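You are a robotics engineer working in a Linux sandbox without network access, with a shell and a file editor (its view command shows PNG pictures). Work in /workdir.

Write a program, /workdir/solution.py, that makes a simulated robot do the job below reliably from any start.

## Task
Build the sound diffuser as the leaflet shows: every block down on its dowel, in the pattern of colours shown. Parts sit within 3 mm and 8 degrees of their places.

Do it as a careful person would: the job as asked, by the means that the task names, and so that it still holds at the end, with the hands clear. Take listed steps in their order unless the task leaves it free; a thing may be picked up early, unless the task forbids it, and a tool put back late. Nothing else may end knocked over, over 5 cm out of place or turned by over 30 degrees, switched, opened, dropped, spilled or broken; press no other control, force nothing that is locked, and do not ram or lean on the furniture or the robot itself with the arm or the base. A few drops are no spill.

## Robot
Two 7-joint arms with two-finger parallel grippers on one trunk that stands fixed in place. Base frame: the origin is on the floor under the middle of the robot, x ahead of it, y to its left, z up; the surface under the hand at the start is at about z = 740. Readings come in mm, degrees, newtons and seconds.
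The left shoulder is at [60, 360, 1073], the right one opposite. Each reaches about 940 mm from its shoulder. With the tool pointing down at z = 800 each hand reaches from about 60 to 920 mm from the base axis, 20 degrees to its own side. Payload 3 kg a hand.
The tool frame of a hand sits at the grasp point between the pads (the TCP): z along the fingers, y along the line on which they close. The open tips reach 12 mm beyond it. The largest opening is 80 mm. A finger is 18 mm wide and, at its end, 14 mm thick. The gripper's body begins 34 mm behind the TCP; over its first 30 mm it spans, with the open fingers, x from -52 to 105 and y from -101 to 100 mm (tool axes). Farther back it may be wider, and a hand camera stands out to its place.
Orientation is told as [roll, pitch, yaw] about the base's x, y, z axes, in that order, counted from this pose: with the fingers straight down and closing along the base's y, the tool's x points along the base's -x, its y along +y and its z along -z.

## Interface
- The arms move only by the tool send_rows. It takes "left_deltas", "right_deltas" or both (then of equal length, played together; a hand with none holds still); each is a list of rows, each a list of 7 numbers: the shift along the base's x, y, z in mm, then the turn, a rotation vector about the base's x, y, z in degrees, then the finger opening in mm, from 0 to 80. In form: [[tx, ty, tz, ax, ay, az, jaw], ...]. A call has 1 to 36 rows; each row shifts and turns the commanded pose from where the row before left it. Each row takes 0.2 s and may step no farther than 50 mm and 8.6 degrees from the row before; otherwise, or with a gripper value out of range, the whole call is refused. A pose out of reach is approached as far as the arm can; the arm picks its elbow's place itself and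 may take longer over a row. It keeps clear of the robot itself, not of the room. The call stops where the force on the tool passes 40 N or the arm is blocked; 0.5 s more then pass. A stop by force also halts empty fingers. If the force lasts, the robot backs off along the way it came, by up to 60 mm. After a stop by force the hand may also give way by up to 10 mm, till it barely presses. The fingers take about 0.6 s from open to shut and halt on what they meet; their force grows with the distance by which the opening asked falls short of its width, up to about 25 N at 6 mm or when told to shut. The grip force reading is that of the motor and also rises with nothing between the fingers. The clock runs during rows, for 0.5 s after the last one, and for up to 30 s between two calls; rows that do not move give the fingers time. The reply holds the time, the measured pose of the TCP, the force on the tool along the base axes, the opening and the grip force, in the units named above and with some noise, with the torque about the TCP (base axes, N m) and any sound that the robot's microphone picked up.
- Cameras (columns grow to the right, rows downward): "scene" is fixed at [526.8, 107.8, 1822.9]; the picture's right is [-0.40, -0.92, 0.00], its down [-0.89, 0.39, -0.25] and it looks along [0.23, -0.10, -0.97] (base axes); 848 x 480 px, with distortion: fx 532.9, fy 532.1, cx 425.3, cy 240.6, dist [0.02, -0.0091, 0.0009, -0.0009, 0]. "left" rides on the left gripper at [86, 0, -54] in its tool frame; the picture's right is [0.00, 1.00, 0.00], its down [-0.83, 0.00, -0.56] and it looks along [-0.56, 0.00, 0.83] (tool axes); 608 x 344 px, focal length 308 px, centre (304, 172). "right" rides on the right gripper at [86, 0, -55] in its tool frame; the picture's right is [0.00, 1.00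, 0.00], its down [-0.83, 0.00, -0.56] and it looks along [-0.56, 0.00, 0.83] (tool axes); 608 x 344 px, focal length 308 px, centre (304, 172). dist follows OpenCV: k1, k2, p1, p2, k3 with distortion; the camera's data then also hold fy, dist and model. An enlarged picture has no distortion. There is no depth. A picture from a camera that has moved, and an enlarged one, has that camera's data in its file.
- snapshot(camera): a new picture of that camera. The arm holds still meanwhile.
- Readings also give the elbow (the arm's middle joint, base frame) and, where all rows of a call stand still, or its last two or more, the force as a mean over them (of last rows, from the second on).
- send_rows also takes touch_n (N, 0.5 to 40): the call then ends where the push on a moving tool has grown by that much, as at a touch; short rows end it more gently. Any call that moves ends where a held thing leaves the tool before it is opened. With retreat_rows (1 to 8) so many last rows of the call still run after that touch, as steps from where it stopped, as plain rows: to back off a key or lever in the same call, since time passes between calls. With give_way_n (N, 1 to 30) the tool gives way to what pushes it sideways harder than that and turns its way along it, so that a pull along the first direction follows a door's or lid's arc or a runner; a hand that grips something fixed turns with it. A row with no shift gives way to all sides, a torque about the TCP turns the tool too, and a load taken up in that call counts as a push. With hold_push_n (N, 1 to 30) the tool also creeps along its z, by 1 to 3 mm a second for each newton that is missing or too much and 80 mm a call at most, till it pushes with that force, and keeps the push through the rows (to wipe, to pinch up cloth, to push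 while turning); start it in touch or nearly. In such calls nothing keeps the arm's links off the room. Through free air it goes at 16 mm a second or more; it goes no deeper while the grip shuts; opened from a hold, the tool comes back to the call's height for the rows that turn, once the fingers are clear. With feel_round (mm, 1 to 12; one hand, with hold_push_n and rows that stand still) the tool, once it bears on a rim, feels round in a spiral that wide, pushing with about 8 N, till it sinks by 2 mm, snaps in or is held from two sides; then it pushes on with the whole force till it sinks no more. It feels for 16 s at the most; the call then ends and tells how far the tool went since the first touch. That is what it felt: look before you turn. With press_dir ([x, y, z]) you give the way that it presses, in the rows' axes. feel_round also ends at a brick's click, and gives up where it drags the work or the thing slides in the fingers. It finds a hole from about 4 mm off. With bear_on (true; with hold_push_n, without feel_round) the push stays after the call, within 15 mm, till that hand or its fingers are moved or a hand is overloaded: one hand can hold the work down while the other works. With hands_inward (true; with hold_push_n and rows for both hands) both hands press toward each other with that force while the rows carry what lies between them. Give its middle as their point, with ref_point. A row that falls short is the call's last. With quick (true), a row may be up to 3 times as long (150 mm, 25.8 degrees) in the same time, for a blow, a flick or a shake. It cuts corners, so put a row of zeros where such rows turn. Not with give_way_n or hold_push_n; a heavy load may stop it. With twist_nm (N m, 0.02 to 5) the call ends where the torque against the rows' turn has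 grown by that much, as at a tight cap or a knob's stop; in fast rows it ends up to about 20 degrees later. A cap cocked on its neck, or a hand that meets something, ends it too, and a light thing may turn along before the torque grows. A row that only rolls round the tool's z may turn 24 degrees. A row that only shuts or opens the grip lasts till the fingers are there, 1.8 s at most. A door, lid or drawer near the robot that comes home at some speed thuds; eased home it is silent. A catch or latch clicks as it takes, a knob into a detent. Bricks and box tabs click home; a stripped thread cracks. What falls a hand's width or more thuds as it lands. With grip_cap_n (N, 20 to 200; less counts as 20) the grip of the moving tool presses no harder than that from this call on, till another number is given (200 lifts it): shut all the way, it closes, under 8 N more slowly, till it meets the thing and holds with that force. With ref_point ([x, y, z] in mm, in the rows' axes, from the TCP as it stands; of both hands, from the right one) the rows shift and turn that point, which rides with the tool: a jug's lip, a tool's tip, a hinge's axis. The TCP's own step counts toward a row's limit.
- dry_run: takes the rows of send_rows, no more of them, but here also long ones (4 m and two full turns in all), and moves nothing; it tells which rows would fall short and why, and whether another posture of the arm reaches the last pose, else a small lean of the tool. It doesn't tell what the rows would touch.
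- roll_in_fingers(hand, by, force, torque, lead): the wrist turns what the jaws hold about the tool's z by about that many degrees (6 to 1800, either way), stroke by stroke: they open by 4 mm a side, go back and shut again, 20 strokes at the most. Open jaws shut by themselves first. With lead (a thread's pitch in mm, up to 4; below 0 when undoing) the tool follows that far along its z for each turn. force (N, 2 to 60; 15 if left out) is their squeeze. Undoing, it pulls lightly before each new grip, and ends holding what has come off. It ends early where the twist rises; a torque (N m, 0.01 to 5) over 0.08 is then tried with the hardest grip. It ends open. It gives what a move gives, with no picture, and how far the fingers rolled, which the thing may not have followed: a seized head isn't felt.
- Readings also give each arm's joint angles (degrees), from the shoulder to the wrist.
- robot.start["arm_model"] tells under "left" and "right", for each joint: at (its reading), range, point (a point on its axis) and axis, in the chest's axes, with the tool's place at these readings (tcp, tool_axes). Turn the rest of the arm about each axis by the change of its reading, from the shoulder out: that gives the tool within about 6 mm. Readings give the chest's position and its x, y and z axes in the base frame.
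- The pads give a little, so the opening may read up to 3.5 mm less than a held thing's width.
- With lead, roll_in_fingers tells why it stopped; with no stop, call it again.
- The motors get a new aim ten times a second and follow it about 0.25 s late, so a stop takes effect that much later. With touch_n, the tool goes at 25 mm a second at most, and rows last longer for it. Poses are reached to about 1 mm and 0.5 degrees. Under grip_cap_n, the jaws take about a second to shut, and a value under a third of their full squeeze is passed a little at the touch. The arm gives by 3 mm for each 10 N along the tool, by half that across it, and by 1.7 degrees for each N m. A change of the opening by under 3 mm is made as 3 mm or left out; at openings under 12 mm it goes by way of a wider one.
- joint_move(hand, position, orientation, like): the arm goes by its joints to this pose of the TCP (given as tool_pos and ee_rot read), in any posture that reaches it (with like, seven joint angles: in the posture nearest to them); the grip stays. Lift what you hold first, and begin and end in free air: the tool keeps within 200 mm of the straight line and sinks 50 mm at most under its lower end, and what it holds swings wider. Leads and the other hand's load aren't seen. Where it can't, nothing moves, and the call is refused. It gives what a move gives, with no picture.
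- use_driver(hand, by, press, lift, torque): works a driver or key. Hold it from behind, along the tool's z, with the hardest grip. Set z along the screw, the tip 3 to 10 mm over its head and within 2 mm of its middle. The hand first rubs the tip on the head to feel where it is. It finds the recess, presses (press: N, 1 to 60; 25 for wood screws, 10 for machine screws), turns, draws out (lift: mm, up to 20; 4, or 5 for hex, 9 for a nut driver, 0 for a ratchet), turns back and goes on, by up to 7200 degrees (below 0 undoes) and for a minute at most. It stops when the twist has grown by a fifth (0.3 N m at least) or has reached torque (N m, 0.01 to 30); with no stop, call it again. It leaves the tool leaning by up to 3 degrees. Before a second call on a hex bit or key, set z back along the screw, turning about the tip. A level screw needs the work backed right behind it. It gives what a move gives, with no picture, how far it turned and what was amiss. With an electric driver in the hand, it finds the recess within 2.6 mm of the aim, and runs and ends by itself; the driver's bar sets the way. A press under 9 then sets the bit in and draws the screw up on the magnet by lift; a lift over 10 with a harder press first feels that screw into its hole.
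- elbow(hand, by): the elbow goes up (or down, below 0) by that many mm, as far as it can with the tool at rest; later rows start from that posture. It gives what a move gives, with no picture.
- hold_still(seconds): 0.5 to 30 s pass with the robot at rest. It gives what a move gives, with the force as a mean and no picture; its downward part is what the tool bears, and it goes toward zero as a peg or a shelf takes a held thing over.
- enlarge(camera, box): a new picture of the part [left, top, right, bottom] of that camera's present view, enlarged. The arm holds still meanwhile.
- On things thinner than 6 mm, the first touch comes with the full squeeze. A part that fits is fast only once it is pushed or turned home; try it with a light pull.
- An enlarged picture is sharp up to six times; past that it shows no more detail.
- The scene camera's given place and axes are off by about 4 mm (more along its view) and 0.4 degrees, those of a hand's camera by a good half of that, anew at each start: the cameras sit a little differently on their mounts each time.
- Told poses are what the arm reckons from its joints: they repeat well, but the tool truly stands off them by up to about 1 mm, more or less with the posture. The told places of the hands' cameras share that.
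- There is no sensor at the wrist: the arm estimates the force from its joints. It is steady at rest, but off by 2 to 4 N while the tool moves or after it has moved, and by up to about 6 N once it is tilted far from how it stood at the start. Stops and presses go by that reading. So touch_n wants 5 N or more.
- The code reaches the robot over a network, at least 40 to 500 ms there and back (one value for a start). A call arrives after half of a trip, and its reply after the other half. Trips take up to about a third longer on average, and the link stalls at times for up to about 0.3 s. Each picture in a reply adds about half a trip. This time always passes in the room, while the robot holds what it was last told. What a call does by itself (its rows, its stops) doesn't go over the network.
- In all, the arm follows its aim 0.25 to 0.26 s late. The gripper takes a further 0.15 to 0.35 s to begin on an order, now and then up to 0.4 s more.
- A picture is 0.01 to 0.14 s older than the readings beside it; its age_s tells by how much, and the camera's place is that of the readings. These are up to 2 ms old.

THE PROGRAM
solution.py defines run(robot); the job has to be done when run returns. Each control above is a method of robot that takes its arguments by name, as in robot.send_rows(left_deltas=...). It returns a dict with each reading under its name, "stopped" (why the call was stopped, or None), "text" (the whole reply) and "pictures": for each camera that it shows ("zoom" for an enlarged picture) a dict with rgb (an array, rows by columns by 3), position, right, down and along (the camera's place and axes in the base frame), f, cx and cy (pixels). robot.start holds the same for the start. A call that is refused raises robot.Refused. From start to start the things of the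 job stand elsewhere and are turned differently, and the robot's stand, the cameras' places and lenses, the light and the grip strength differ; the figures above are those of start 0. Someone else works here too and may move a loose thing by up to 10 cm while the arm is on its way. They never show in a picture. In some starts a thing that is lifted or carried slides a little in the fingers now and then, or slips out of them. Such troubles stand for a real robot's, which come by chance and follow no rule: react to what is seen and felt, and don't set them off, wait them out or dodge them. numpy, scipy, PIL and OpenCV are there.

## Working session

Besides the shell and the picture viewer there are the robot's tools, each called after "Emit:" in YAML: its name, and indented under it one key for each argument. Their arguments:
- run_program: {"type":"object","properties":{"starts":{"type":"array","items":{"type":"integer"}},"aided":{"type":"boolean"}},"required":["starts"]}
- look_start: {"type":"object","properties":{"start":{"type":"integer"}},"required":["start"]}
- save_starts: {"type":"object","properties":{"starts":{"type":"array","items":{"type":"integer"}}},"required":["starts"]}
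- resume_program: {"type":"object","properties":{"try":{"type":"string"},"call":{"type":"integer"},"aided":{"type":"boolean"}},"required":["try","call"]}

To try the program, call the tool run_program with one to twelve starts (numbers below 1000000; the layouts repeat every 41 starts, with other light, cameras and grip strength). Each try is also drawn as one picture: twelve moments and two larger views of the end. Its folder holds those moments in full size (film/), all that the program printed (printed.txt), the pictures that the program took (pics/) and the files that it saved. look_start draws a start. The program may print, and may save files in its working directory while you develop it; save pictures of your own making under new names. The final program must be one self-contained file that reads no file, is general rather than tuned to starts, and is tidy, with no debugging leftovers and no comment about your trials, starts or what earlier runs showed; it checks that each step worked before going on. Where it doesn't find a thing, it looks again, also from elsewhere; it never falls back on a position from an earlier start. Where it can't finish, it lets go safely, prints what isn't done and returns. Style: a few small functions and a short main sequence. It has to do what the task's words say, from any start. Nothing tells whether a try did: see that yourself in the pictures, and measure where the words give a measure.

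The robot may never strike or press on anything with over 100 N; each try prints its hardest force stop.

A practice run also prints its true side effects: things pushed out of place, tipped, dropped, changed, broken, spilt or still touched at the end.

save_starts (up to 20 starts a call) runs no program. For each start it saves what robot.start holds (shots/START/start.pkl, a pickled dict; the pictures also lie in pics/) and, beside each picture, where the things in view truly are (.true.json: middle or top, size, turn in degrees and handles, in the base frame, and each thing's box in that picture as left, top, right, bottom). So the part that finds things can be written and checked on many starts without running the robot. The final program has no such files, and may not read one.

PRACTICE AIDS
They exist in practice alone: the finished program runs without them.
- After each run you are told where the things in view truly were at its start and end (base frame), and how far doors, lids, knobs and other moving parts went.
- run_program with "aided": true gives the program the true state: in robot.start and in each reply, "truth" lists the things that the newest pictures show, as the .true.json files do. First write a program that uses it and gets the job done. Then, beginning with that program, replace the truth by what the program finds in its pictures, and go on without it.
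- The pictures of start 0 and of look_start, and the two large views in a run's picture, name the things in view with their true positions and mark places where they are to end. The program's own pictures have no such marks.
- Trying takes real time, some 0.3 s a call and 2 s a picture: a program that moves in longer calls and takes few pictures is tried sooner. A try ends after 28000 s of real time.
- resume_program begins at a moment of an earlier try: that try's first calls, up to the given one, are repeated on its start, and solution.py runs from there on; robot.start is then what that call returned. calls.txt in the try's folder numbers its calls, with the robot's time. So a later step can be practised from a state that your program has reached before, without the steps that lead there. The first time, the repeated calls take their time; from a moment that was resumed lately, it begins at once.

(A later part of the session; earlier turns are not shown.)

```bash
cd /workdir && for r in 011_start2 014_start2 014_start3; do ls -l --time-style=full-iso runs/$r/pics/*.png | awk '{print $7}' | cut -c1-8 | sort | sed -n '1p;$p' | tr '\n' ' '; ls runs/$r/pics/*.png | wc -l; done; ls -l --time-style=full-iso runs/014_start2/view_00{05,07,09,11}* runs/014_start2/view_03[34]*  runs/014_start2/film.png| awk '{print $7,$9}'; uptime; ps aux --sort=-%cpu | head -4 | cut -c1-150; grep -v "^   fit\|^  mv" runs/014_start3/log.txt | cut -c1-190 | tail -42
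```

```text
00:00:00 00:00:00 115
00:00:00 00:00:00 93
00:00:00 00:00:00 193
00:00:00.000000000 runs/014_start2/film.png
13:19:58.949111085 runs/014_start2/view_0005.pkl
13:20:01.341344948 runs/014_start2/view_0007.pkl
13:20:06.231349339 runs/014_start2/view_0009.pkl
13:20:09.017454515 runs/014_start2/view_0011.pkl
13:36:48.906968237 runs/014_start2/view_0332.pkl
13:38:12.950995374 runs/014_start2/view_0338.pkl
 14:01:47 up  3:14,  0 users,  load average: 0.00, 0.00, 0.04
USER       PID %CPU %MEM    VSZ   RSS TTY      STAT START   TIME COMMAND
root      3451  0.2  0.0      0     0 ?        I    13:04   0:08 [kdamond.0]
root         1  0.1  0.2  61964 11364 ?        S<Ll 10:47   0:21 /process_api --firecracker-init --addr 0.0.0.0:2024 --max-ws-buffer-size 32768 --bloc
PLAN 249 right blue [ 886. -203.  788.] -> (1, 5) [625. 155. 795.] lean 0>0 grip [ 0. 34.] 24>24 score 5.6 wall 286
## 267 Setback: the right arm fell short.
br 0.92 [ 868 -366]; br 0.85 [868 387]; br 0.88 [ 784 -374]; br 0.69 [859 302]; 
STRAY 300 blue [621. 156. 815.] 6 bl 0.60 [624 153]; (array([ 624.,  153.,  793.,   -1.,    1., -113.]), 'lean 1', 'hole 0.00 -0.95') 1s

SURVEY 300 4 14
PULL [584.47  57.29 740.01  -0.21   0.1   67.3 ] [0 0 0] []
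PLAN 300 right brown [ 784. -374.  800.] -> (1, 1) [560.   0. 808.] lean 0>0 grip [ 0.  43.5] 0>0 score 13.7 wall 286
PLAN 316 left brown [859. 302. 800.] -> (0, 4) [571. 131. 808.] lean 0>0 grip [ 0.  43.5] 12>12 score 11.8 wall 286
## 357 Setback: a brown block would not go down on its dowel.
br 0.91 [ 868 -366]; br 0.78 [869 387]; 
STRAY 381 brown [837. 309. 752.] 10 br 0.62 [826 306]; (array([826., 306., 800.,   0.,  -0.,  -9.]), 'lean 0', 'hole 0.00 -0.88') 2s

SURVEY 381 3 15
PULL [584.35  57.48 740.     0.37   0.1   67.21] [0 0 0] []
PLAN 381 left brown [826. 306. 800.] -> (0, 4) [571. 130. 808.] lean 0>0 grip [ 0.  43.5] 0>0 score 13.6 wall 286
## 421 Setback: a brown block would not go down on its dowel.
br 0.97 [ 868 -366]; br 0.87 [870 388]; 
STRAY 443 brown [873. 300. 752.] 9 br 0.84 [861 301]; (array([ 861.,  301.,  770.,  166.,  -85., -174.]), 'lean 95', 'hole 0.00 -0.17') 2s

SURVEY 443 3 15
PLAN 443 left brown [870. 388. 800.] -> None [438. 213. 792.] lean 0>0 grip [ 0.  43.5] 12>12 score 14.2 wall 286
PLAN 455 left brown [861. 301. 770.] -> None [396.  87. 792.] lean 95>0 grip [12.  0.] 35>60 score 3.3 wall 285

STRAY 480 brown [396.   87.  792.5] 6 br 0.68 [395  85]; (array([395.,  85., 791., 180.,   0.,  90.]), 'lean 180', 'hole 2.76 0.00') 2s
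PLAN 480 right brown [395.  85. 791.] -> None [ 438. -249.  760.] lean 180>90 grip [  0.  -43.5] 42>48 score -22.5 wall 285

STRAY 505 brown [ 438. -249.  760.] 6 br 0.98 [ 440 -247]; (array([ 440., -247.,  760., -104.,   90.,  116.]), 'lean 90', 'hole 0.09 -0.07') 2s
PLAN 505 right brown [ 440. -247.  760.] -> None [ 480. -291.  792.] lean 90>0 grip [ 6.  43.5] 30>60 score 6.6 wall 285

STRAY 529 brown [ 480.  -291.   792.5] 6 br 0.87 [ 480 -291]; (array([ 480., -291.,  793.,    0.,    0.,   -0.]), 'lean 0', 'hole 0.00 -0.84') 2s
PLAN 529 left brown [438. 213. 792.] -> (0, 4) [571. 131. 808.] lean 0>0 grip [ 0.  43.5] 0>0 score 16.9 wall 285
## 567 Setback: a brown block would not go down on its dowel.
br 0.87 [ 868 -366]; br 0.76 [ 479 -291]; 
STRAY 599 brown [441. 201. 806.] 6 br 0.66 [438 213]; (array([438., 213., 791.,   0.,  -0.,   1.]), 'lean 0', 'hole 0.00 -0.69') 2s

SURVEY 599 3 15
PULL [584.92  57.59 740.     0.23  -0.08  67.1 ] [0 0 0] []
PLAN 599 left brown [438. 213. 792.] -> (2, 4) [647.  98. 807.] lean 0>0 grip [ 0.  43.5] 0>0 score 20.2 wall 285
PLAN 616 right brown [ 480. -291.  792.] -> (0, 2) [539.  56. 808.] lean 0>0 grip [ 0.  43.5] 0>0 score 13.5 wall 285
PLAN 640 right brown [ 868. -367.  800.] -> (0, 4) [570. 131. 808.] lean 0>0 grip [ 0.  43.5] 12>12 score 10.7 wall 285
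## 657 wall 285 cpu 102
```

```bash
cd /workdir && wc -l src/*.py && cat dev/build.sh && cat src/a_geometry.py src/b_pictures.py
```

```text
  182 src/a_geometry.py
  180 src/b_pictures.py
  224 src/c_finding.py
   61 src/d_leaflet.py
   83 src/e_arm.py
  193 src/f_planning.py
  284 src/g_actions.py
   82 src/z_debug.py
 1289 total
#!/bin/bash
cd /workdir
if [ "$1" = dbg ]; then cat src/[a-z]_*.py > solution.py; [ -n "$2" ] && sed -i "s/^DROPS = {}/DROPS = $2/" solution.py; else cat src/[a-y]_*.py > solution.py; fi
python3 -c "import ast;ast.parse(open('solution.py').read())" && wc -l solution.py; python3 -m pyflakes solution.py 2>/dev/null | grep -v "redefinition\|z_debug" | head
"""Builds the sound diffuser: reads the leaflet, then sets each block on its dowel.

Everything is modelled as boxes in the base frame (mm, degrees). A hand's frame has its
origin at the TCP, z back up the fingers, y along their closing line and the camera at -x.
"""
import itertools
from dataclasses import dataclass, field, replace

import cv2
import numpy as np
from numpy.linalg import inv, norm
from scipy.ndimage import uniform_filter
from scipy.spatial.transform import Rotation

TABLE, TRAY_FLOOR, TRAY_RIM = 740., 748., 754.
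WIDTH = 40.
HEIGHT = {'cream': 30., 'orange': 55., 'blue': 80., 'brown': 105.}  # in the leaflet's order
ROWS, COLUMNS, PITCH = 3, 6, 41.2
FRAME_HALF, RIM = np.array([134., 72.2]), 10.
FLOOR_TOP, RIM_TOP, DOWEL_TOP = 15., 22.5, 31.  # above the table
CELLS = list(itertools.product(range(ROWS), range(COLUMNS)))  # row 0 is at the hanger

# Colours against the table's grey: means and spreads of log R/G, log G/B, log brightness.
PALETTE = {
    'table': ((0, -.02, -.1), (.05, .07, .45)),
    'rim': ((.02, -.03, -1.1), (.08, .1, .35)),
    'paper': ((.04, .06, .55), (.05, .05, .2)),
    'felt': ((-.27, .17, -.1), (.08, .08, .4)),
    'wall': ((.75, -.45, -1.), (.15, .15, .4)),
    'brass': ((.26, .9, .25), (.05, .17, .4)),
    'cream': ((.12, .29, .3), (.055, .07, .4)),
    'orange': ((.5, .78, .1), (.08, .2, .45)),
    'blue': ((-.34, -.23, -.25), (.11, .07, .45)),
    'brown': ((.32, .28, -.65), (.1, .1, .35))}
UNSEEN = 255
SURE = .35  # least product of matching edges, matching colour and contrast for a block
MAP_STEP = 3.
MAP = np.stack(np.meshgrid(np.arange(270, 1050, MAP_STEP), np.arange(-690, 690, MAP_STEP),
                           indexing='ij'), -1)

PATIENCE = 6  # setbacks in a row before giving up
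HOPELESS = -1000.
STRETCH = 700.  # farthest that a wrist is taken from its shoulder
APPROACH, RELEASE, RIM_OPENING = 50., 45., 28.  # finger openings
# x, y towards the hand's own side, z, pitch, yaw
VIEWPOINTS = ((600, 300, 1150, 34, 0), (720, 300, 1080, 15, 0), (730, 300, 1130, 34, 180),
              (680, 80, 1150, 34, 180))


class Setback(Exception):
    """A step did not work out; the table has to be looked over again."""


def require(condition, trouble):
    if not condition:
        raise Setback(trouble)


# ---------------------------------------------------------------- geometry

def pose(position=(0, 0, 0), angles=(0, 0, 0)):
    matrix = np.eye(4)
    matrix[:3, :3] = Rotation.from_euler('xyz', angles, degrees=True).as_matrix()
    matrix[:3, 3] = position
    return matrix


def turned(yaw):
    return pose(angles=(0, 0, yaw))


def raised(at, height):
    return pose((0, 0, height)) @ at


def at_height(at, z):
    return raised(at, z - at[2, 3])


def angles_of(at):
    return Rotation.from_matrix(at[..., :3, :3]).as_euler('xyz', degrees=True)


def apply(at, points):
    return np.asarray(points, float) @ at[:3, :3].T + at[:3, 3]


def lean(poses):
    return np.degrees(np.arccos(poses[..., 2, 2].clip(-1, 1)))


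def unit(vectors):
    return vectors / norm(vectors, axis=-1, keepdims=True)


@dataclass(eq=False)
class Box:
    kind: str
    at: np.ndarray
    half: np.ndarray
    radius: float = 0.

    @property
    def centre(self):
        return self.at[:3, 3]

    @property
    def corners(self):
        return apply(self.at, np.array(list(itertools.product((-1, 1), repeat=3))) * self.half)


def span(kind, corner, opposite, radius=0.):
    corner, opposite = np.array(corner, float), np.array(opposite, float)
    return Box(kind, pose((corner + opposite) / 2), abs(opposite - corner) / 2, radius)


def moved(boxes, motion):
    return [replace(box, at=motion @ box.at) for box in boxes]


def block_at(colour, at):
    return Box(colour, at, np.array([WIDTH, WIDTH, HEIGHT[colour]]) / 2, 1.)


def cell_pose(cell, height):
    row, column = cell
    return pose(((column - (COLUMNS - 1) / 2) * PITCH, ((ROWS - 1) / 2 - row) * PITCH, height))


def seat(cell, colour):
    return cell_pose(cell, FLOOR_TOP + HEIGHT[colour] / 2)


def rim_boxes(a, b, top):
    return [box for s in (-1, 1) for box in (span('rim', (-a, s * (b - RIM), 3), (a, s * b, top), .3),
                                             span('rim', (s * (a - RIM), -b, 3), (s * a, b, top), .3))]


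def tray_boxes(trays):
    return trays + [box for tray in trays for box in moved(rim_boxes(*tray.half[:2], TRAY_RIM - TABLE), tray.at)]


def frame_boxes(placed):
    """The frame, hanger at +y, with the blocks that are in it."""
    a, b = FRAME_HALF
    boxes = [span('floor', (RIM - a, RIM - b, 8), (a - RIM, b - RIM, FLOOR_TOP))] + rim_boxes(a, b, RIM_TOP)
    for cell in CELLS:
        boxes.append(block_at(placed[cell], seat(cell, placed[cell])) if cell in placed else
                     Box('dowel', cell_pose(cell, DOWEL_TOP - 10), np.array([4, 4, 10.]), 3.99))
    return boxes


def finger_boxes(opening, margin=0.):
    return [span('hand', (-10 - margin, s * (opening / 2 - margin), low - margin),
                 (10 + margin, s * (opening / 2 + thick + margin), high))
            for s in (-1, 1) for low, high, thick in ((-12, 5, 14), (5, 15, 20), (15, 34, 26))]


def hand_boxes(opening):
    return finger_boxes(opening) + [span('hand', (-22, -102, 33), (22, 102, 115)),
                                    span('hand', (28, -17, 43), (55, 17, 88)),
                                    span('hand', (-110, -16, 46), (-28, 16, 95)),
                                    span('hand', (-55, -55, 95), (55, 55, 300))]


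def gaps(poses, parts, obstacles):
    """Clearance [pose, obstacle] of a body whose parts lie along its own axes."""
    at = inv(poses)[:, None] @ np.array([box.at for box in obstacles])
    axes, half = at[..., :3, :3], np.array([box.half for box in obstacles])
    spread = np.einsum('nmij,mj->nmi', abs(axes), half)
    found = []
    for part in parts:
        offset = at[..., :3, 3] - part.centre
        theirs = abs(np.einsum('nmji,nmj->nmi', axes, offset)) - half - part.half @ abs(axes)
        found.append(np.maximum(abs(offset) - part.half - spread, theirs).max(2))
    return np.min(found, 0)


QUARTERS = np.array([turned(90 * k) for k in range(4)])
TABLE_TOP = span('table', (0, -1000, TABLE - 50), (1500, 1000, TABLE))


# ---------------------------------------------------------------- pictures

def camera_pose(picture):
    at = np.eye(4)
    at[:3] = np.array([picture[key] for key in ('right', 'down', 'along', 'position')]).T
    return at


def table_grey(rgb):
    pixels = cv2.GaussianBlur(rgb[:250].astype(np.float32), (0, 0), 1).reshape(-1, 3) + 3
    red, blue = -np.diff(np.log(pixels)).T
    plain = (abs(red) < .25) & (abs(blue) < .25) & (red - blue > -.2) & (pixels.max(1) > 45)
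    return np.median(pixels[plain], 0)


def colour_costs(rgb, grey):
    log = np.log((rgb + 3) / grey)
    tone = np.concatenate([-np.diff(log), log.max(-1, keepdims=True)], -1)
    return {name: (((tone - mean) / spread) ** 2).sum(-1) + 2 * np.log(spread).sum()
            for name, (mean, spread) in PALETTE.items()}


class View:
    """A hand camera's picture, with its geometry and a colour name for each pixel."""

    def __init__(self, picture, camera, hand, opening, grey):
        self.hand, self.eye, self.focal, self.grey = hand, camera[:3, 3], picture['f'], grey
        lens = [[self.focal, 0, picture['cx'] - .5], [0, self.focal, picture['cy'] - .5], [0, 0, 1]]
        self.matrix = lens @ inv(camera)[:3]
        self.fingers = moved(finger_boxes(opening, 2), hand)
        self.rgb = cv2.GaussianBlur(picture['rgb'].astype(np.float32), (0, 0), .7)
        self.light = cv2.GaussianBlur((picture['rgb'] / np.float32(255)) ** 2, (0, 0), .7)
        costs = colour_costs(cv2.GaussianBlur(self.rgb, (0, 0), .7), grey)
        self.labels = np.argmin(list(costs.values()), 0).astype(np.uint8)
        for box in self.fingers:
            cv2.fillConvexPoly(self.labels, self.silhouette(box), UNSEEN)

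    def project(self, points):
        image = points @ self.matrix[:, :3].T + self.matrix[:, 3]
        return image[..., :2] / np.maximum(image[..., 2:], 1)

    def rays(self, pixels):
        return unit(np.insert(pixels, 2, 1, -1) @ inv(self.matrix[:, :3]).T)

    def silhouette(self, box):
        return cv2.convexHull(self.project(box.corners).round().astype(np.int32))

    def shows(self, kinds):
        return np.isin(self.labels, [list(PALETTE).index(kind) for kind in kinds])

    def shows_at(self, points, kinds):
        pixels = self.project(points)
        columns, rows = pixels[self.inside(pixels)].round().astype(int).T
        return np.isin(self.labels[rows, columns], [list(PALETTE).index(kind) for kind in kinds])

    def inside(self, pixels):
        return ((pixels > 4) & (pixels < np.array(self.labels.shape[::-1]) - 5)).all(-1)


def ray_depths(eye, points, boxes):
    """How far from the eye the ray to each point enters each box."""
    at, half = np.array([box.at for box in boxes]), np.array([box.half for box in boxes])
    start = np.einsum('mji,mj->mi', at[:, :3, :3], eye - at[:, :3, 3])
    way = np.einsum('mji,nj->nmi', at[:, :3, :3], unit(points - eye)) + 1e-9
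    a, b = (-half - start) / way, (half - start) / way
    near, far = np.minimum(a, b).max(2), np.maximum(a, b).min(2)
    return np.where((near < far) & (near > 0), near, np.inf)


def outline(box, view, creases):
    """Points and outward normals along the silhouette of a box with rounded edges."""
    eye, core = apply(inv(box.at), view.eye), box.half - box.radius
    step = 4 * norm(eye) / view.focal
    points, normals = [np.zeros((0, 3))], [np.zeros((0, 3))]
    for k, s, t in itertools.product(range(3), (-1, 1), (-1, 1)):
        i, j = (k + 1) % 3, (k + 2) % 3
        facing = int(s * eye[i] > core[i]) + int(t * eye[j] > core[j])
        if facing == 1 or facing == 2 and creases and box.kind in HEIGHT:
            normal, edge = np.zeros(3), np.zeros((int(2 * core[k] / step), 3))
            normal[[i, j]] = eye[j] - t * core[j], s * core[i] - eye[i]
            normal = unit(normal) * np.sign(s * normal[i] + t * normal[j])
            edge[:, [i, j]] = s * core[i], t * core[j]
            edge[:, k] = (np.arange(len(edge)) - (len(edge) - 1) / 2) * step
            bulge = normal if facing == 1 else np.sign(edge) * (np.arange(3) != k) * .7
            points.append(edge + bulge * box.radius)
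            normals.append(np.tile(normal, (len(edge), 1)))
    return apply(box.at, np.vstack(points)), np.vstack(normals) @ box.at[:3, :3].T


def visible_outline(view, parts, others, creases=False):
    """The outline points of the parts that stand out against something else."""
    outlines = [outline(box, view, creases) for box in parts]
    owner = np.repeat(np.arange(len(parts)), [len(points) for points, _ in outlines])
    points, normals = map(np.vstack, zip(*outlines))
    boxes = parts + others + view.fingers
    kinds = np.array([box.kind for box in boxes])
    depth = norm(points - view.eye, axis=1)
    aside = normals * (2.5 * depth / view.focal)[:, None]
    inner, outer = (ray_depths(view.eye, points + s * aside, boxes) for s in (-1, 1))
    outer[np.arange(len(points)), owner] = np.inf
    distinct = (kinds[outer.argmin(1)] != kinds[owner]) | np.isinf(outer.min(1))
    keep = (inner.argmin(1) == owner) & (outer.min(1) > depth - 4) & distinct
    keep &= view.inside(view.project(points))
    return points[keep], normals[keep]


def edge_profiles(view, points, normals, reach):
    """Direction across the outline at each point, and the contrast there by half pixels."""
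    pixels = view.project(points)
    along = unit(view.project(points + .1 * np.cross(normals, unit(points - view.eye))) - pixels)
    across = along[:, ::-1] * (1, -1)
    line = pixels[:, None] + np.arange(-reach - 1, reach + 1.1, .5)[:, None] * across[:, None]
    light = sum(cv2.remap(view.light, (line + t * along[:, None]).astype(np.float32), None,
                          cv2.INTER_LINEAR, borderMode=cv2.BORDER_REPLICATE) for t in (-2, 0, 2)) / 3
    change = (light[:, 4:] - light[:, :-4]) / (cv2.blur(light, (25, 1))[:, 2:-2] + .03)
    return across, norm(change - change.mean(2, keepdims=True) / 2, axis=2)


def coarse_step(slopes, profiles, reach):
    """Random search for the step that brings the most outline points on to edges."""
    random, step, free = np.random.default_rng(0), np.zeros(6), abs(slopes).max(0) > 1e-3
    for spread in (1.3, .6, .3, .12):
        soft = cv2.GaussianBlur(profiles / (profiles + .15), (0, 0), max(1.5, spread * reach / 5),
                                sigmaY=.01)
        tries = np.vstack([step, step + random.normal(size=(2000, 6)) * spread * free])
        index = np.clip(np.rint(2 * (slopes @ tries.T + reach)).astype(int), 0, 4 * reach)
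        scores = np.take_along_axis(soft, index, 1).mean(0) - .002 * (tries ** 2).sum(1)
        step = tries[scores.argmax()]
    return step


def fine_step(slopes, profiles, reach, so_far):
    """Robust least squares on the strongest edges; also the share of points that lie on one."""
    index = np.clip(profiles.argmax(1), 1, profiles.shape[1] - 2)
    a, b, c = (profiles[np.arange(len(index)), index + k] for k in (-1, 0, 1))
    offset = (index + np.clip((a - c) / (2 * (a - 2 * b + c) - 1e-9), -.5, .5)) / 2 - reach
    strength, step = b * (b >= np.maximum(a, c)), np.zeros(6)
    for scale in (reach / 2, reach / 3, .5, .5):
        weight = 4 * strength ** 2 / (strength ** 2 + .01)
        weighted = slopes.T * weight / (1 + ((offset - slopes @ step) / scale) ** 2) ** 2
        step = np.linalg.solve(weighted @ slopes + np.eye(6), weighted @ offset - so_far)
    return step, np.mean((strength > .05) & (abs(offset - slopes @ step) < 1.2))


def fit(views, parts, at, doubt, others=(), reach=10):
    """Pose of a body, guessed as `at` give or take `doubt`, and how well its edges match."""
    change, support = np.zeros(6), 0.

    def posed(units):
        return at @ pose(*(units * doubt).reshape(2, 3))

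    for stage, search in enumerate((reach, 4, 2, 2)):
        now, slopes, profiles = posed(change), [], []
        nudges = [posed(change + .01 * axis) @ inv(now) for axis in np.eye(6)]
        for view in views:
            points, normals = visible_outline(view, moved(parts, now), list(others))
            if len(points):
                across, profile = edge_profiles(view, points, normals, search)
                shifts = [view.project(apply(n, points)) - view.project(points) for n in nudges]
                slopes.append(100 * (shifts * across).sum(2).T)
                profiles.append(profile)
        if sum(map(len, slopes)) < 12:
            return at, 0.
        if stage == 0:
            step = coarse_step(np.vstack(slopes), np.vstack(profiles), search)
        else:
            step, support = fine_step(np.vstack(slopes), np.vstack(profiles), search, change)
        change = change + step
    return posed(change), support


def true_mount(picture, mount):
    """The camera's place on the hand, corrected by where it sees the open fingers' pads."""
    view = View(picture, mount, np.eye(4), 80, table_grey(picture['rgb']))
    view.fingers = [span('pad', (-12, -40, -17), (18, 40, 8))]
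    pads = [span('pad', (-6.3, s * 30, -12), (13.5, s * 51.3, 2.6), .1) for s in (-1, 1)]
    error, support = fit([view], pads, np.eye(4), (2, 2, 2, 0, 0, 0), reach=24)
    return inv(error) @ mount if support > .4 else mount
```

```bash
cd /workdir && cat src/c_finding.py src/d_leaflet.py
```

```text
# ---------------------------------------------------------------- finding things

def overhead(views, z, kinds, ignore=()):
    """Map of how far the views agree that the plane at height z shows one of these colours."""
    plane = np.array([[0, MAP_STEP, MAP[0, 0, 0]], [MAP_STEP, 0, MAP[0, 0, 1]], [0, 0, z], [0, 0, 1]])
    total = np.zeros((*MAP.shape[:2], 2), np.float32)
    for view in views:
        seen = (view.labels != UNSEEN) & ~view.shows(ignore)
        layers = cv2.warpPerspective(np.dstack([view.shows(kinds), seen]).astype(np.float32),
                                     view.matrix @ plane, MAP.shape[1::-1], flags=cv2.WARP_INVERSE_MAP)
        slant = ((MAP - view.eye[:2]) ** 2).sum(2) / (view.eye[2] - z) ** 2
        total += layers / (1 + slant[..., None]) ** 2
    return total[..., 0] / (total[..., 1] + .01)


def matches(inner, outer, half, yaws, least):
    """Places and yaws, best first, of a rectangle filled in one map and bordered in another."""
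    size = int((norm(half) + 10) / MAP_STEP)
    grid = (np.indices((2 * size + 1,) * 2).transpose(1, 2, 0) - size) * MAP_STEP
    scores = []
    for yaw in yaws:
        beyond = (abs(grid @ turned(yaw)[:2, :2]) - half).max(2)
        masks = beyond < -2, (beyond > 2) & (beyond < 8)
        scores.append(sum(cv2.filter2D(layer, -1, (mask / mask.sum()).astype(np.float32))
                          for layer, mask in zip((inner, outer), masks)))
    best, turn = np.max(scores, 0), np.argmax(scores, 0)
    while best.max() > least:
        index = np.unravel_index(best.argmax(), best.shape)
        yield MAP[index], yaws[turn[index]]
        best[norm(MAP - MAP[index], axis=2) < 30] = -1


def share(views, box, kinds, others=()):
    """How much of what is visible of a box has one of these colours."""
    points = apply(box.at, np.random.default_rng(0).uniform(-.85, .85, (150, 3)) * box.half)
    hits = []
    for view in views:
        free = ray_depths(view.eye, points, [box, *others, *view.fingers]).argmin(1) == 0
        hits += list(view.shows_at(points[free], kinds))
    return np.mean(hits) if hits else 0.


def stands_out(views, block, others):
    """How much of a block's outline has another colour just outside it."""
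    hits = []
    for view in views:
        points, normals = visible_outline(view, [block], others)
        aside = normals * (3.5 * norm(block.centre - view.eye) / view.focal)
        hits += list(~view.shows_at(points + aside, [block.kind]))
    return np.mean(hits) if hits else 0.


def find_trays(views):
    felt = (overhead(views, TRAY_FLOOR, ['felt'], HEIGHT) > .5).astype(np.uint8)
    felt = cv2.morphologyEx(felt, cv2.MORPH_OPEN, np.ones((5, 5)))
    felt = cv2.morphologyEx(felt, cv2.MORPH_CLOSE, np.ones((15, 15)))
    trays = []
    for contour in cv2.findContours(felt, cv2.RETR_EXTERNAL, cv2.CHAIN_APPROX_NONE)[0]:
        centre, size, yaw = cv2.minAreaRect(np.float32(MAP[contour[:, 0, 1], contour[:, 0, 0]]))
        if min(size) > 120:
            half = np.append(np.array(size) / 2 + 10, TRAY_FLOOR - TABLE)
            trays.append(Box('tray', pose((*centre, TABLE), (0, 0, yaw)), half))
    return trays


def find_ground(views):
    """Map of where a block can stand: bare table or felt all round."""
    bare = overhead(views, TABLE + 4, ['table', 'paper', 'felt']) > .7
    return cv2.erode(bare.astype(np.uint8), cv2.getStructuringElement(cv2.MORPH_ELLIPSE, (25, 25)),
                     borderValue=0) > 0


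def level(point, trays):
    """Height of the surface at a point of the table."""
    inside = any((abs(apply(inv(t.at), (*point[:2], TABLE))) < t.half).all() for t in trays)
    return TRAY_FLOOR if inside else TABLE


def find_frame(views, placed, before=None):
    parts = frame_boxes(placed)
    if before is not None:
        at, support = fit(views, parts, before, (4, 4, 0, 0, 0, 2))
        if support > .6:
            return at
    wood = overhead(views, TABLE + FLOOR_TOP + 4, HEIGHT)
    border = overhead(views, TABLE + FLOOR_TOP + 4, ['rim']) - wood
    hanger = span('hanger', (-12, FRAME_HALF[1] + 4, 3), (12, FRAME_HALF[1] + 20, 5))
    found = []
    for place, yaw in itertools.islice(matches(wood, border, FRAME_HALF - RIM, range(0, 180, 3), .3), 3):
        for flip in (0, 180):
            at, support = fit(views, parts, pose((*place, TABLE), (0, 0, yaw + flip)), (4, 4, 0, 0, 0, 2))
            brass = share(views, moved([hanger], at)[0], ['brass', 'orange'], moved(parts, at))
            if support > .55 and (brass > .25 or placed):
                found.append((support + brass / 2, at))
    require(found, 'the frame is not in sight')
    return max(found, key=lambda entry: entry[0])[1]


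def standing_guesses(views, colour, trays):
    taller = [other for other in HEIGHT if HEIGHT[other] > HEIGHT[colour]]
    solid = np.minimum(overhead(views, TABLE + 4 + HEIGHT[colour], [colour], taller),
                       overhead(views, TRAY_FLOOR + 4, HEIGHT))
    for place, yaw in matches(solid, -solid, np.full(2, WIDTH / 2), range(0, 90, 9), .35):
        yield block_at(colour, pose((*place, level(place, trays) + HEIGHT[colour] / 2), (0, 0, yaw)))


def refit(views, block, doubt, others=(), reach=10):
    """The block laid on its edges in the views; doubt is along the base's axes."""
    spot = pose(block.centre)
    at, support = fit(views, moved([block], inv(spot)), spot, doubt, others, reach)
    return moved([block], at @ inv(spot))[0], support


def likeliest(views, guesses, doubt, others):
    """How sure the best of some guesses at one block is once it is fitted, and that block."""
    block, support = max((refit(views, guess, doubt, others, 6) for guess in guesses),
                         key=lambda result: result[1])
    return support * share(views, block, [block.kind], others) * stands_out(views, block, others), block


def still_there(views, block, others):
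    sureness, seen = likeliest(views, [block], (3, 3, 0, 0, 0, 5), others)
    return sureness > SURE and norm(seen.centre - block.centre) < 6


def apart(block, others):
    return gaps(block.at[None], moved([block], inv(block.at)), others).min()


def find_standing(views, wanted, trays, fixed):
    """The blocks that stand on the table and the trays, tall ones first as they hide the others."""
    blocks = []
    for colour in reversed(HEIGHT):
        guesses = [g for g in standing_guesses(views, colour, trays) if apart(g, fixed + blocks) > -8]
        rated = [likeliest(views, [guess, replace(guess, at=guess.at @ turned(45))], (3, 3, 0, 0, 0, 10),
                           fixed + blocks + [g for g in guesses if norm(g.centre - guess.centre) > 45])
                 for guess in guesses]
        found = []
        for sureness, block in sorted(rated, key=lambda entry: -entry[0]):
            if sureness > SURE and len(found) < wanted[colour] and apart(block, fixed + blocks + found) > -4:
                found.append(block)
        blocks += found
    return blocks


def evidence(view, colour, known):
    """Per pixel: 1 for this colour where no known thing explains it, below 0 for anything else."""
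    shown = view.shows([colour])
    score = np.where(shown, 1, np.where(view.shows(['table', 'felt', 'paper']), -1, -.3))
    for box in known + view.fingers:
        covered = cv2.fillConvexPoly(np.zeros_like(view.labels), view.silhouette(box), 1) > 0
        score[covered & (~shown | (box.kind == colour))] = 0
    return np.pad(cv2.GaussianBlur(score, (0, 0), 1.5), 1)


def agreement(views, scores, points):
    """The mean evidence at each point over the views that take it in."""
    total, count = 0, 1
    for view, score in zip(views, scores):
        pixels = view.project(points)
        columns, rows = np.moveaxis((pixels + 1.5).clip(0, np.array(score.shape[::-1]) - 1).astype(int), -1, 0)
        total, count = total + score[rows, columns], count + view.inside(pixels)
    return total / count


def stray_spots(views, colour, known, near):
    """Places, likeliest first, where a block of this colour may be in any attitude."""
    points = np.stack([np.insert(MAP[::3, ::3], 2, z, 2) for z in np.arange(TABLE + 12, TABLE + 150, 9)])
    solid = agreement(views, [evidence(view, colour, known) for view in views], points)
    score = uniform_filter(solid, 3) - uniform_filter(solid, (3, 13, 13)).clip(0) - (points[..., 2] - TABLE) / 600
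    if near is not None:
        score -= norm(points[..., :2] - near[:2], axis=-1).clip(50, 300) / 500
    while True:
        spot = points[np.unravel_index(score.argmax(), score.shape)]
        score[norm(points[..., :2] - spot[:2], axis=-1) < 70] = -np.inf
        yield spot


def stray_guesses(views, colour, spot, known):
    """Blocks near the spot, in any attitude, that keep within the colour in all the views."""
    random, scores = np.random.default_rng(0), [evidence(view, colour, known) for view in views]
    hull = np.array(list(itertools.product((-.9, 0, .9), repeat=3))) * block_at(colour, None).half
    poses = pose(spot)[None]
    for count, shift, turn in ((6000, 18, 180), (80, 6, 14), (80, 4, 10), (80, 2, 5), (80, 1, 3)):
        nudges = np.tile(np.eye(4), (len(poses) * count, 1, 1))
        nudges[:, :3, 3] = random.normal(0, shift, (len(nudges), 3))
        nudges[:, :3, :3] = Rotation.from_rotvec(random.normal(0, turn, (len(nudges), 3)), True).as_matrix()
        nudges[::count] = np.eye(4)
        tries = poses.repeat(count, 0) @ nudges
        points = hull @ tries[:, :3, :3].transpose(0, 2, 1) + tries[:, None, :3, 3]
        rating = agreement(views, scores, points).mean(1) - (TABLE - points[..., 2].min(1)).clip(0) / 20
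        best = rating.reshape(60, -1).argmax(1) + np.arange(60) * (len(rating) // 60)
        poses = tries[best[rating[best].argsort()[::-1]]]
    guesses = []
    for block in (block_at(colour, at) for at in poses):
        if all(norm(block.corners[:, None] - other.corners, axis=2).min(1).mean() > 4 for other in guesses):
            guesses.append(block)
    return guesses[:8]


def hole_sign(views, block, others):
    """Above 0 where the underside is seen to have the hole, below 0 where it is seen plain."""
    ring = np.array([turned(angle)[:3, 0] for angle in range(0, 360, 45)])
    points = apply(block.at, np.vstack([2 * ring, 11 * ring]) - (0, 0, block.half[2]))
    signs = [0]
    for view in views:
        facing = unit(points[0] - view.eye) @ block.at[:3, 2]
        free = ray_depths(view.eye, points, [block, *others, *view.fingers]).argmin(1) == 0
        pixels = view.project(points)
        if facing > .3 and free.all() and view.inside(pixels).all():
            light = view.rgb[tuple(pixels.round().astype(int).T[::-1])].sum(1) + 10
            signs.append(facing * (.85 - np.sort(light[:8])[2] / np.median(light[8:])))
    return sum(signs)


def find_stray(views, colour, spot, known):
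    """The block near the spot, its z axis pointing away from its hole, or None."""
    sureness, block = likeliest(views, stray_guesses(views, colour, spot, known), (2, 2, 2, 5, 5, 5), known)
    if sureness < SURE or apart(block, [box for box in known if box.kind in HEIGHT] + [TABLE_TOP]) < -5:
        return None
    ways = [block, replace(block, at=block.at @ pose(angles=(180, 0, 0)))]
    return max(ways, key=lambda way: hole_sign(views, way, known) + way.at[2, 2] / 100)


def quadrilaterals(view):
    """Dark four-sided outlines on a bright ground, corners clockwise from a long side."""
    light = view.rgb.mean(2)
    dark = (light < .55 * cv2.dilate(light, np.ones((41, 41)))).astype(np.uint8)
    for contour in cv2.findContours(dark, cv2.RETR_LIST, cv2.CHAIN_APPROX_NONE)[0]:
        if cv2.contourArea(contour) > 700:
            filled = cv2.drawContours(np.zeros_like(dark), [contour], 0, 1, cv2.FILLED)
            size = int(cv2.contourArea(contour) ** .5 / 4) | 1
            core = cv2.findNonZero(cv2.morphologyEx(filled, cv2.MORPH_OPEN, np.ones((size, size))))
            if core is not None and len(core) > 700:
                corners = np.float32(cv2.approxPolyN(cv2.convexHull(core), 4)).reshape(-1, 2)
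                if len(corners) == 4:
                    sides = norm(corners - np.roll(corners, -1, 0), axis=1)
                    yield from (np.roll(corners, -k - sides.argmax(), 0) for k in (0, 2))


def read_panel(view, corners):
    """Colours of a drawing of the frame from above, and how poorly it fits being one."""
    outer = np.float32([(-1, 1), (1, 1), (1, -1), (-1, -1)] * FRAME_HALF)
    to_picture = cv2.getPerspectiveTransform(outer, corners)

    def sample(points):
        pixels = cv2.perspectiveTransform(np.float32(points), to_picture)
        return cv2.remap(view.rgb, pixels, None, cv2.INTER_LINEAR, borderMode=cv2.BORDER_REPLICATE)

    spots = np.array(list(itertools.product((-1, 0, 1), repeat=2)))
    paper = np.median(sample([[(x, FRAME_HALF[1] + 14) for x in (-100, -60, 60, 100)]])[0], 0)
    hanger = np.median(sample([6 * spots + (0, FRAME_HALF[1] + 10)])[0], 0)
    cells = sample([8 * spots + cell_pose(cell, 0)[:2, 3] for cell in CELLS])
    costs = colour_costs(cells, paper * (.5, .52, .55))
    costs = np.array([costs[colour].mean(1) for colour in HEIGHT])
    pattern = {cell: list(HEIGHT)[index] for cell, index in zip(CELLS, costs.argmin(0))}
    marked = hanger[2] / paper[2] < .7 * hanger[0] / paper[0] and len(set(pattern.values())) > 2
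    return costs.min(0).max() if marked else np.inf, pattern, corners, paper


def find_panel(view):
    return min((read_panel(view, corners) for corners in quadrilaterals(view)),
               key=lambda reading: reading[0], default=(np.inf, None, None, None))


def leaflet_box(view, corners, paper):
    """The leaflet as an obstacle, from where its sheet stands on the table."""
    def on_table(pixels):
        rays = view.rays(pixels)
        return view.eye + rays * (TABLE - view.eye[2]) / np.minimum(rays[:, 2:], -.05)

    sheet = (abs(np.log((view.rgb + 3) / paper)) < .2).all(2).astype(np.uint8)
    patches = cv2.connectedComponents(cv2.morphologyEx(sheet, cv2.MORPH_CLOSE, np.ones((5, 5))))[1]
    around = cv2.polylines(np.zeros_like(sheet), [np.int32(corners)], True, 1, 11) & sheet
    rows, columns = np.nonzero(patches == np.bincount(patches[around > 0]).argmax())
    ground = on_table(np.c_[columns, rows].astype(float))
    facing = max(map(turned, range(-20, 21)),
                 key=lambda turn: np.sum(ground @ turn[:3, 0] < (ground @ turn[:3, 0]).min() + 10))
    ground = apply(inv(facing), ground)
    foot = np.percentile(ground[:, 0], .2)
    sides = ground[ground[:, 0] < foot + 25, 1]
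    lean = facing @ pose((foot, 0, TABLE), (0, 12, 0))
    return moved([span('leaflet', (0, sides.min(), 0), (150, sides.max(), 340))], lean)[0]
```

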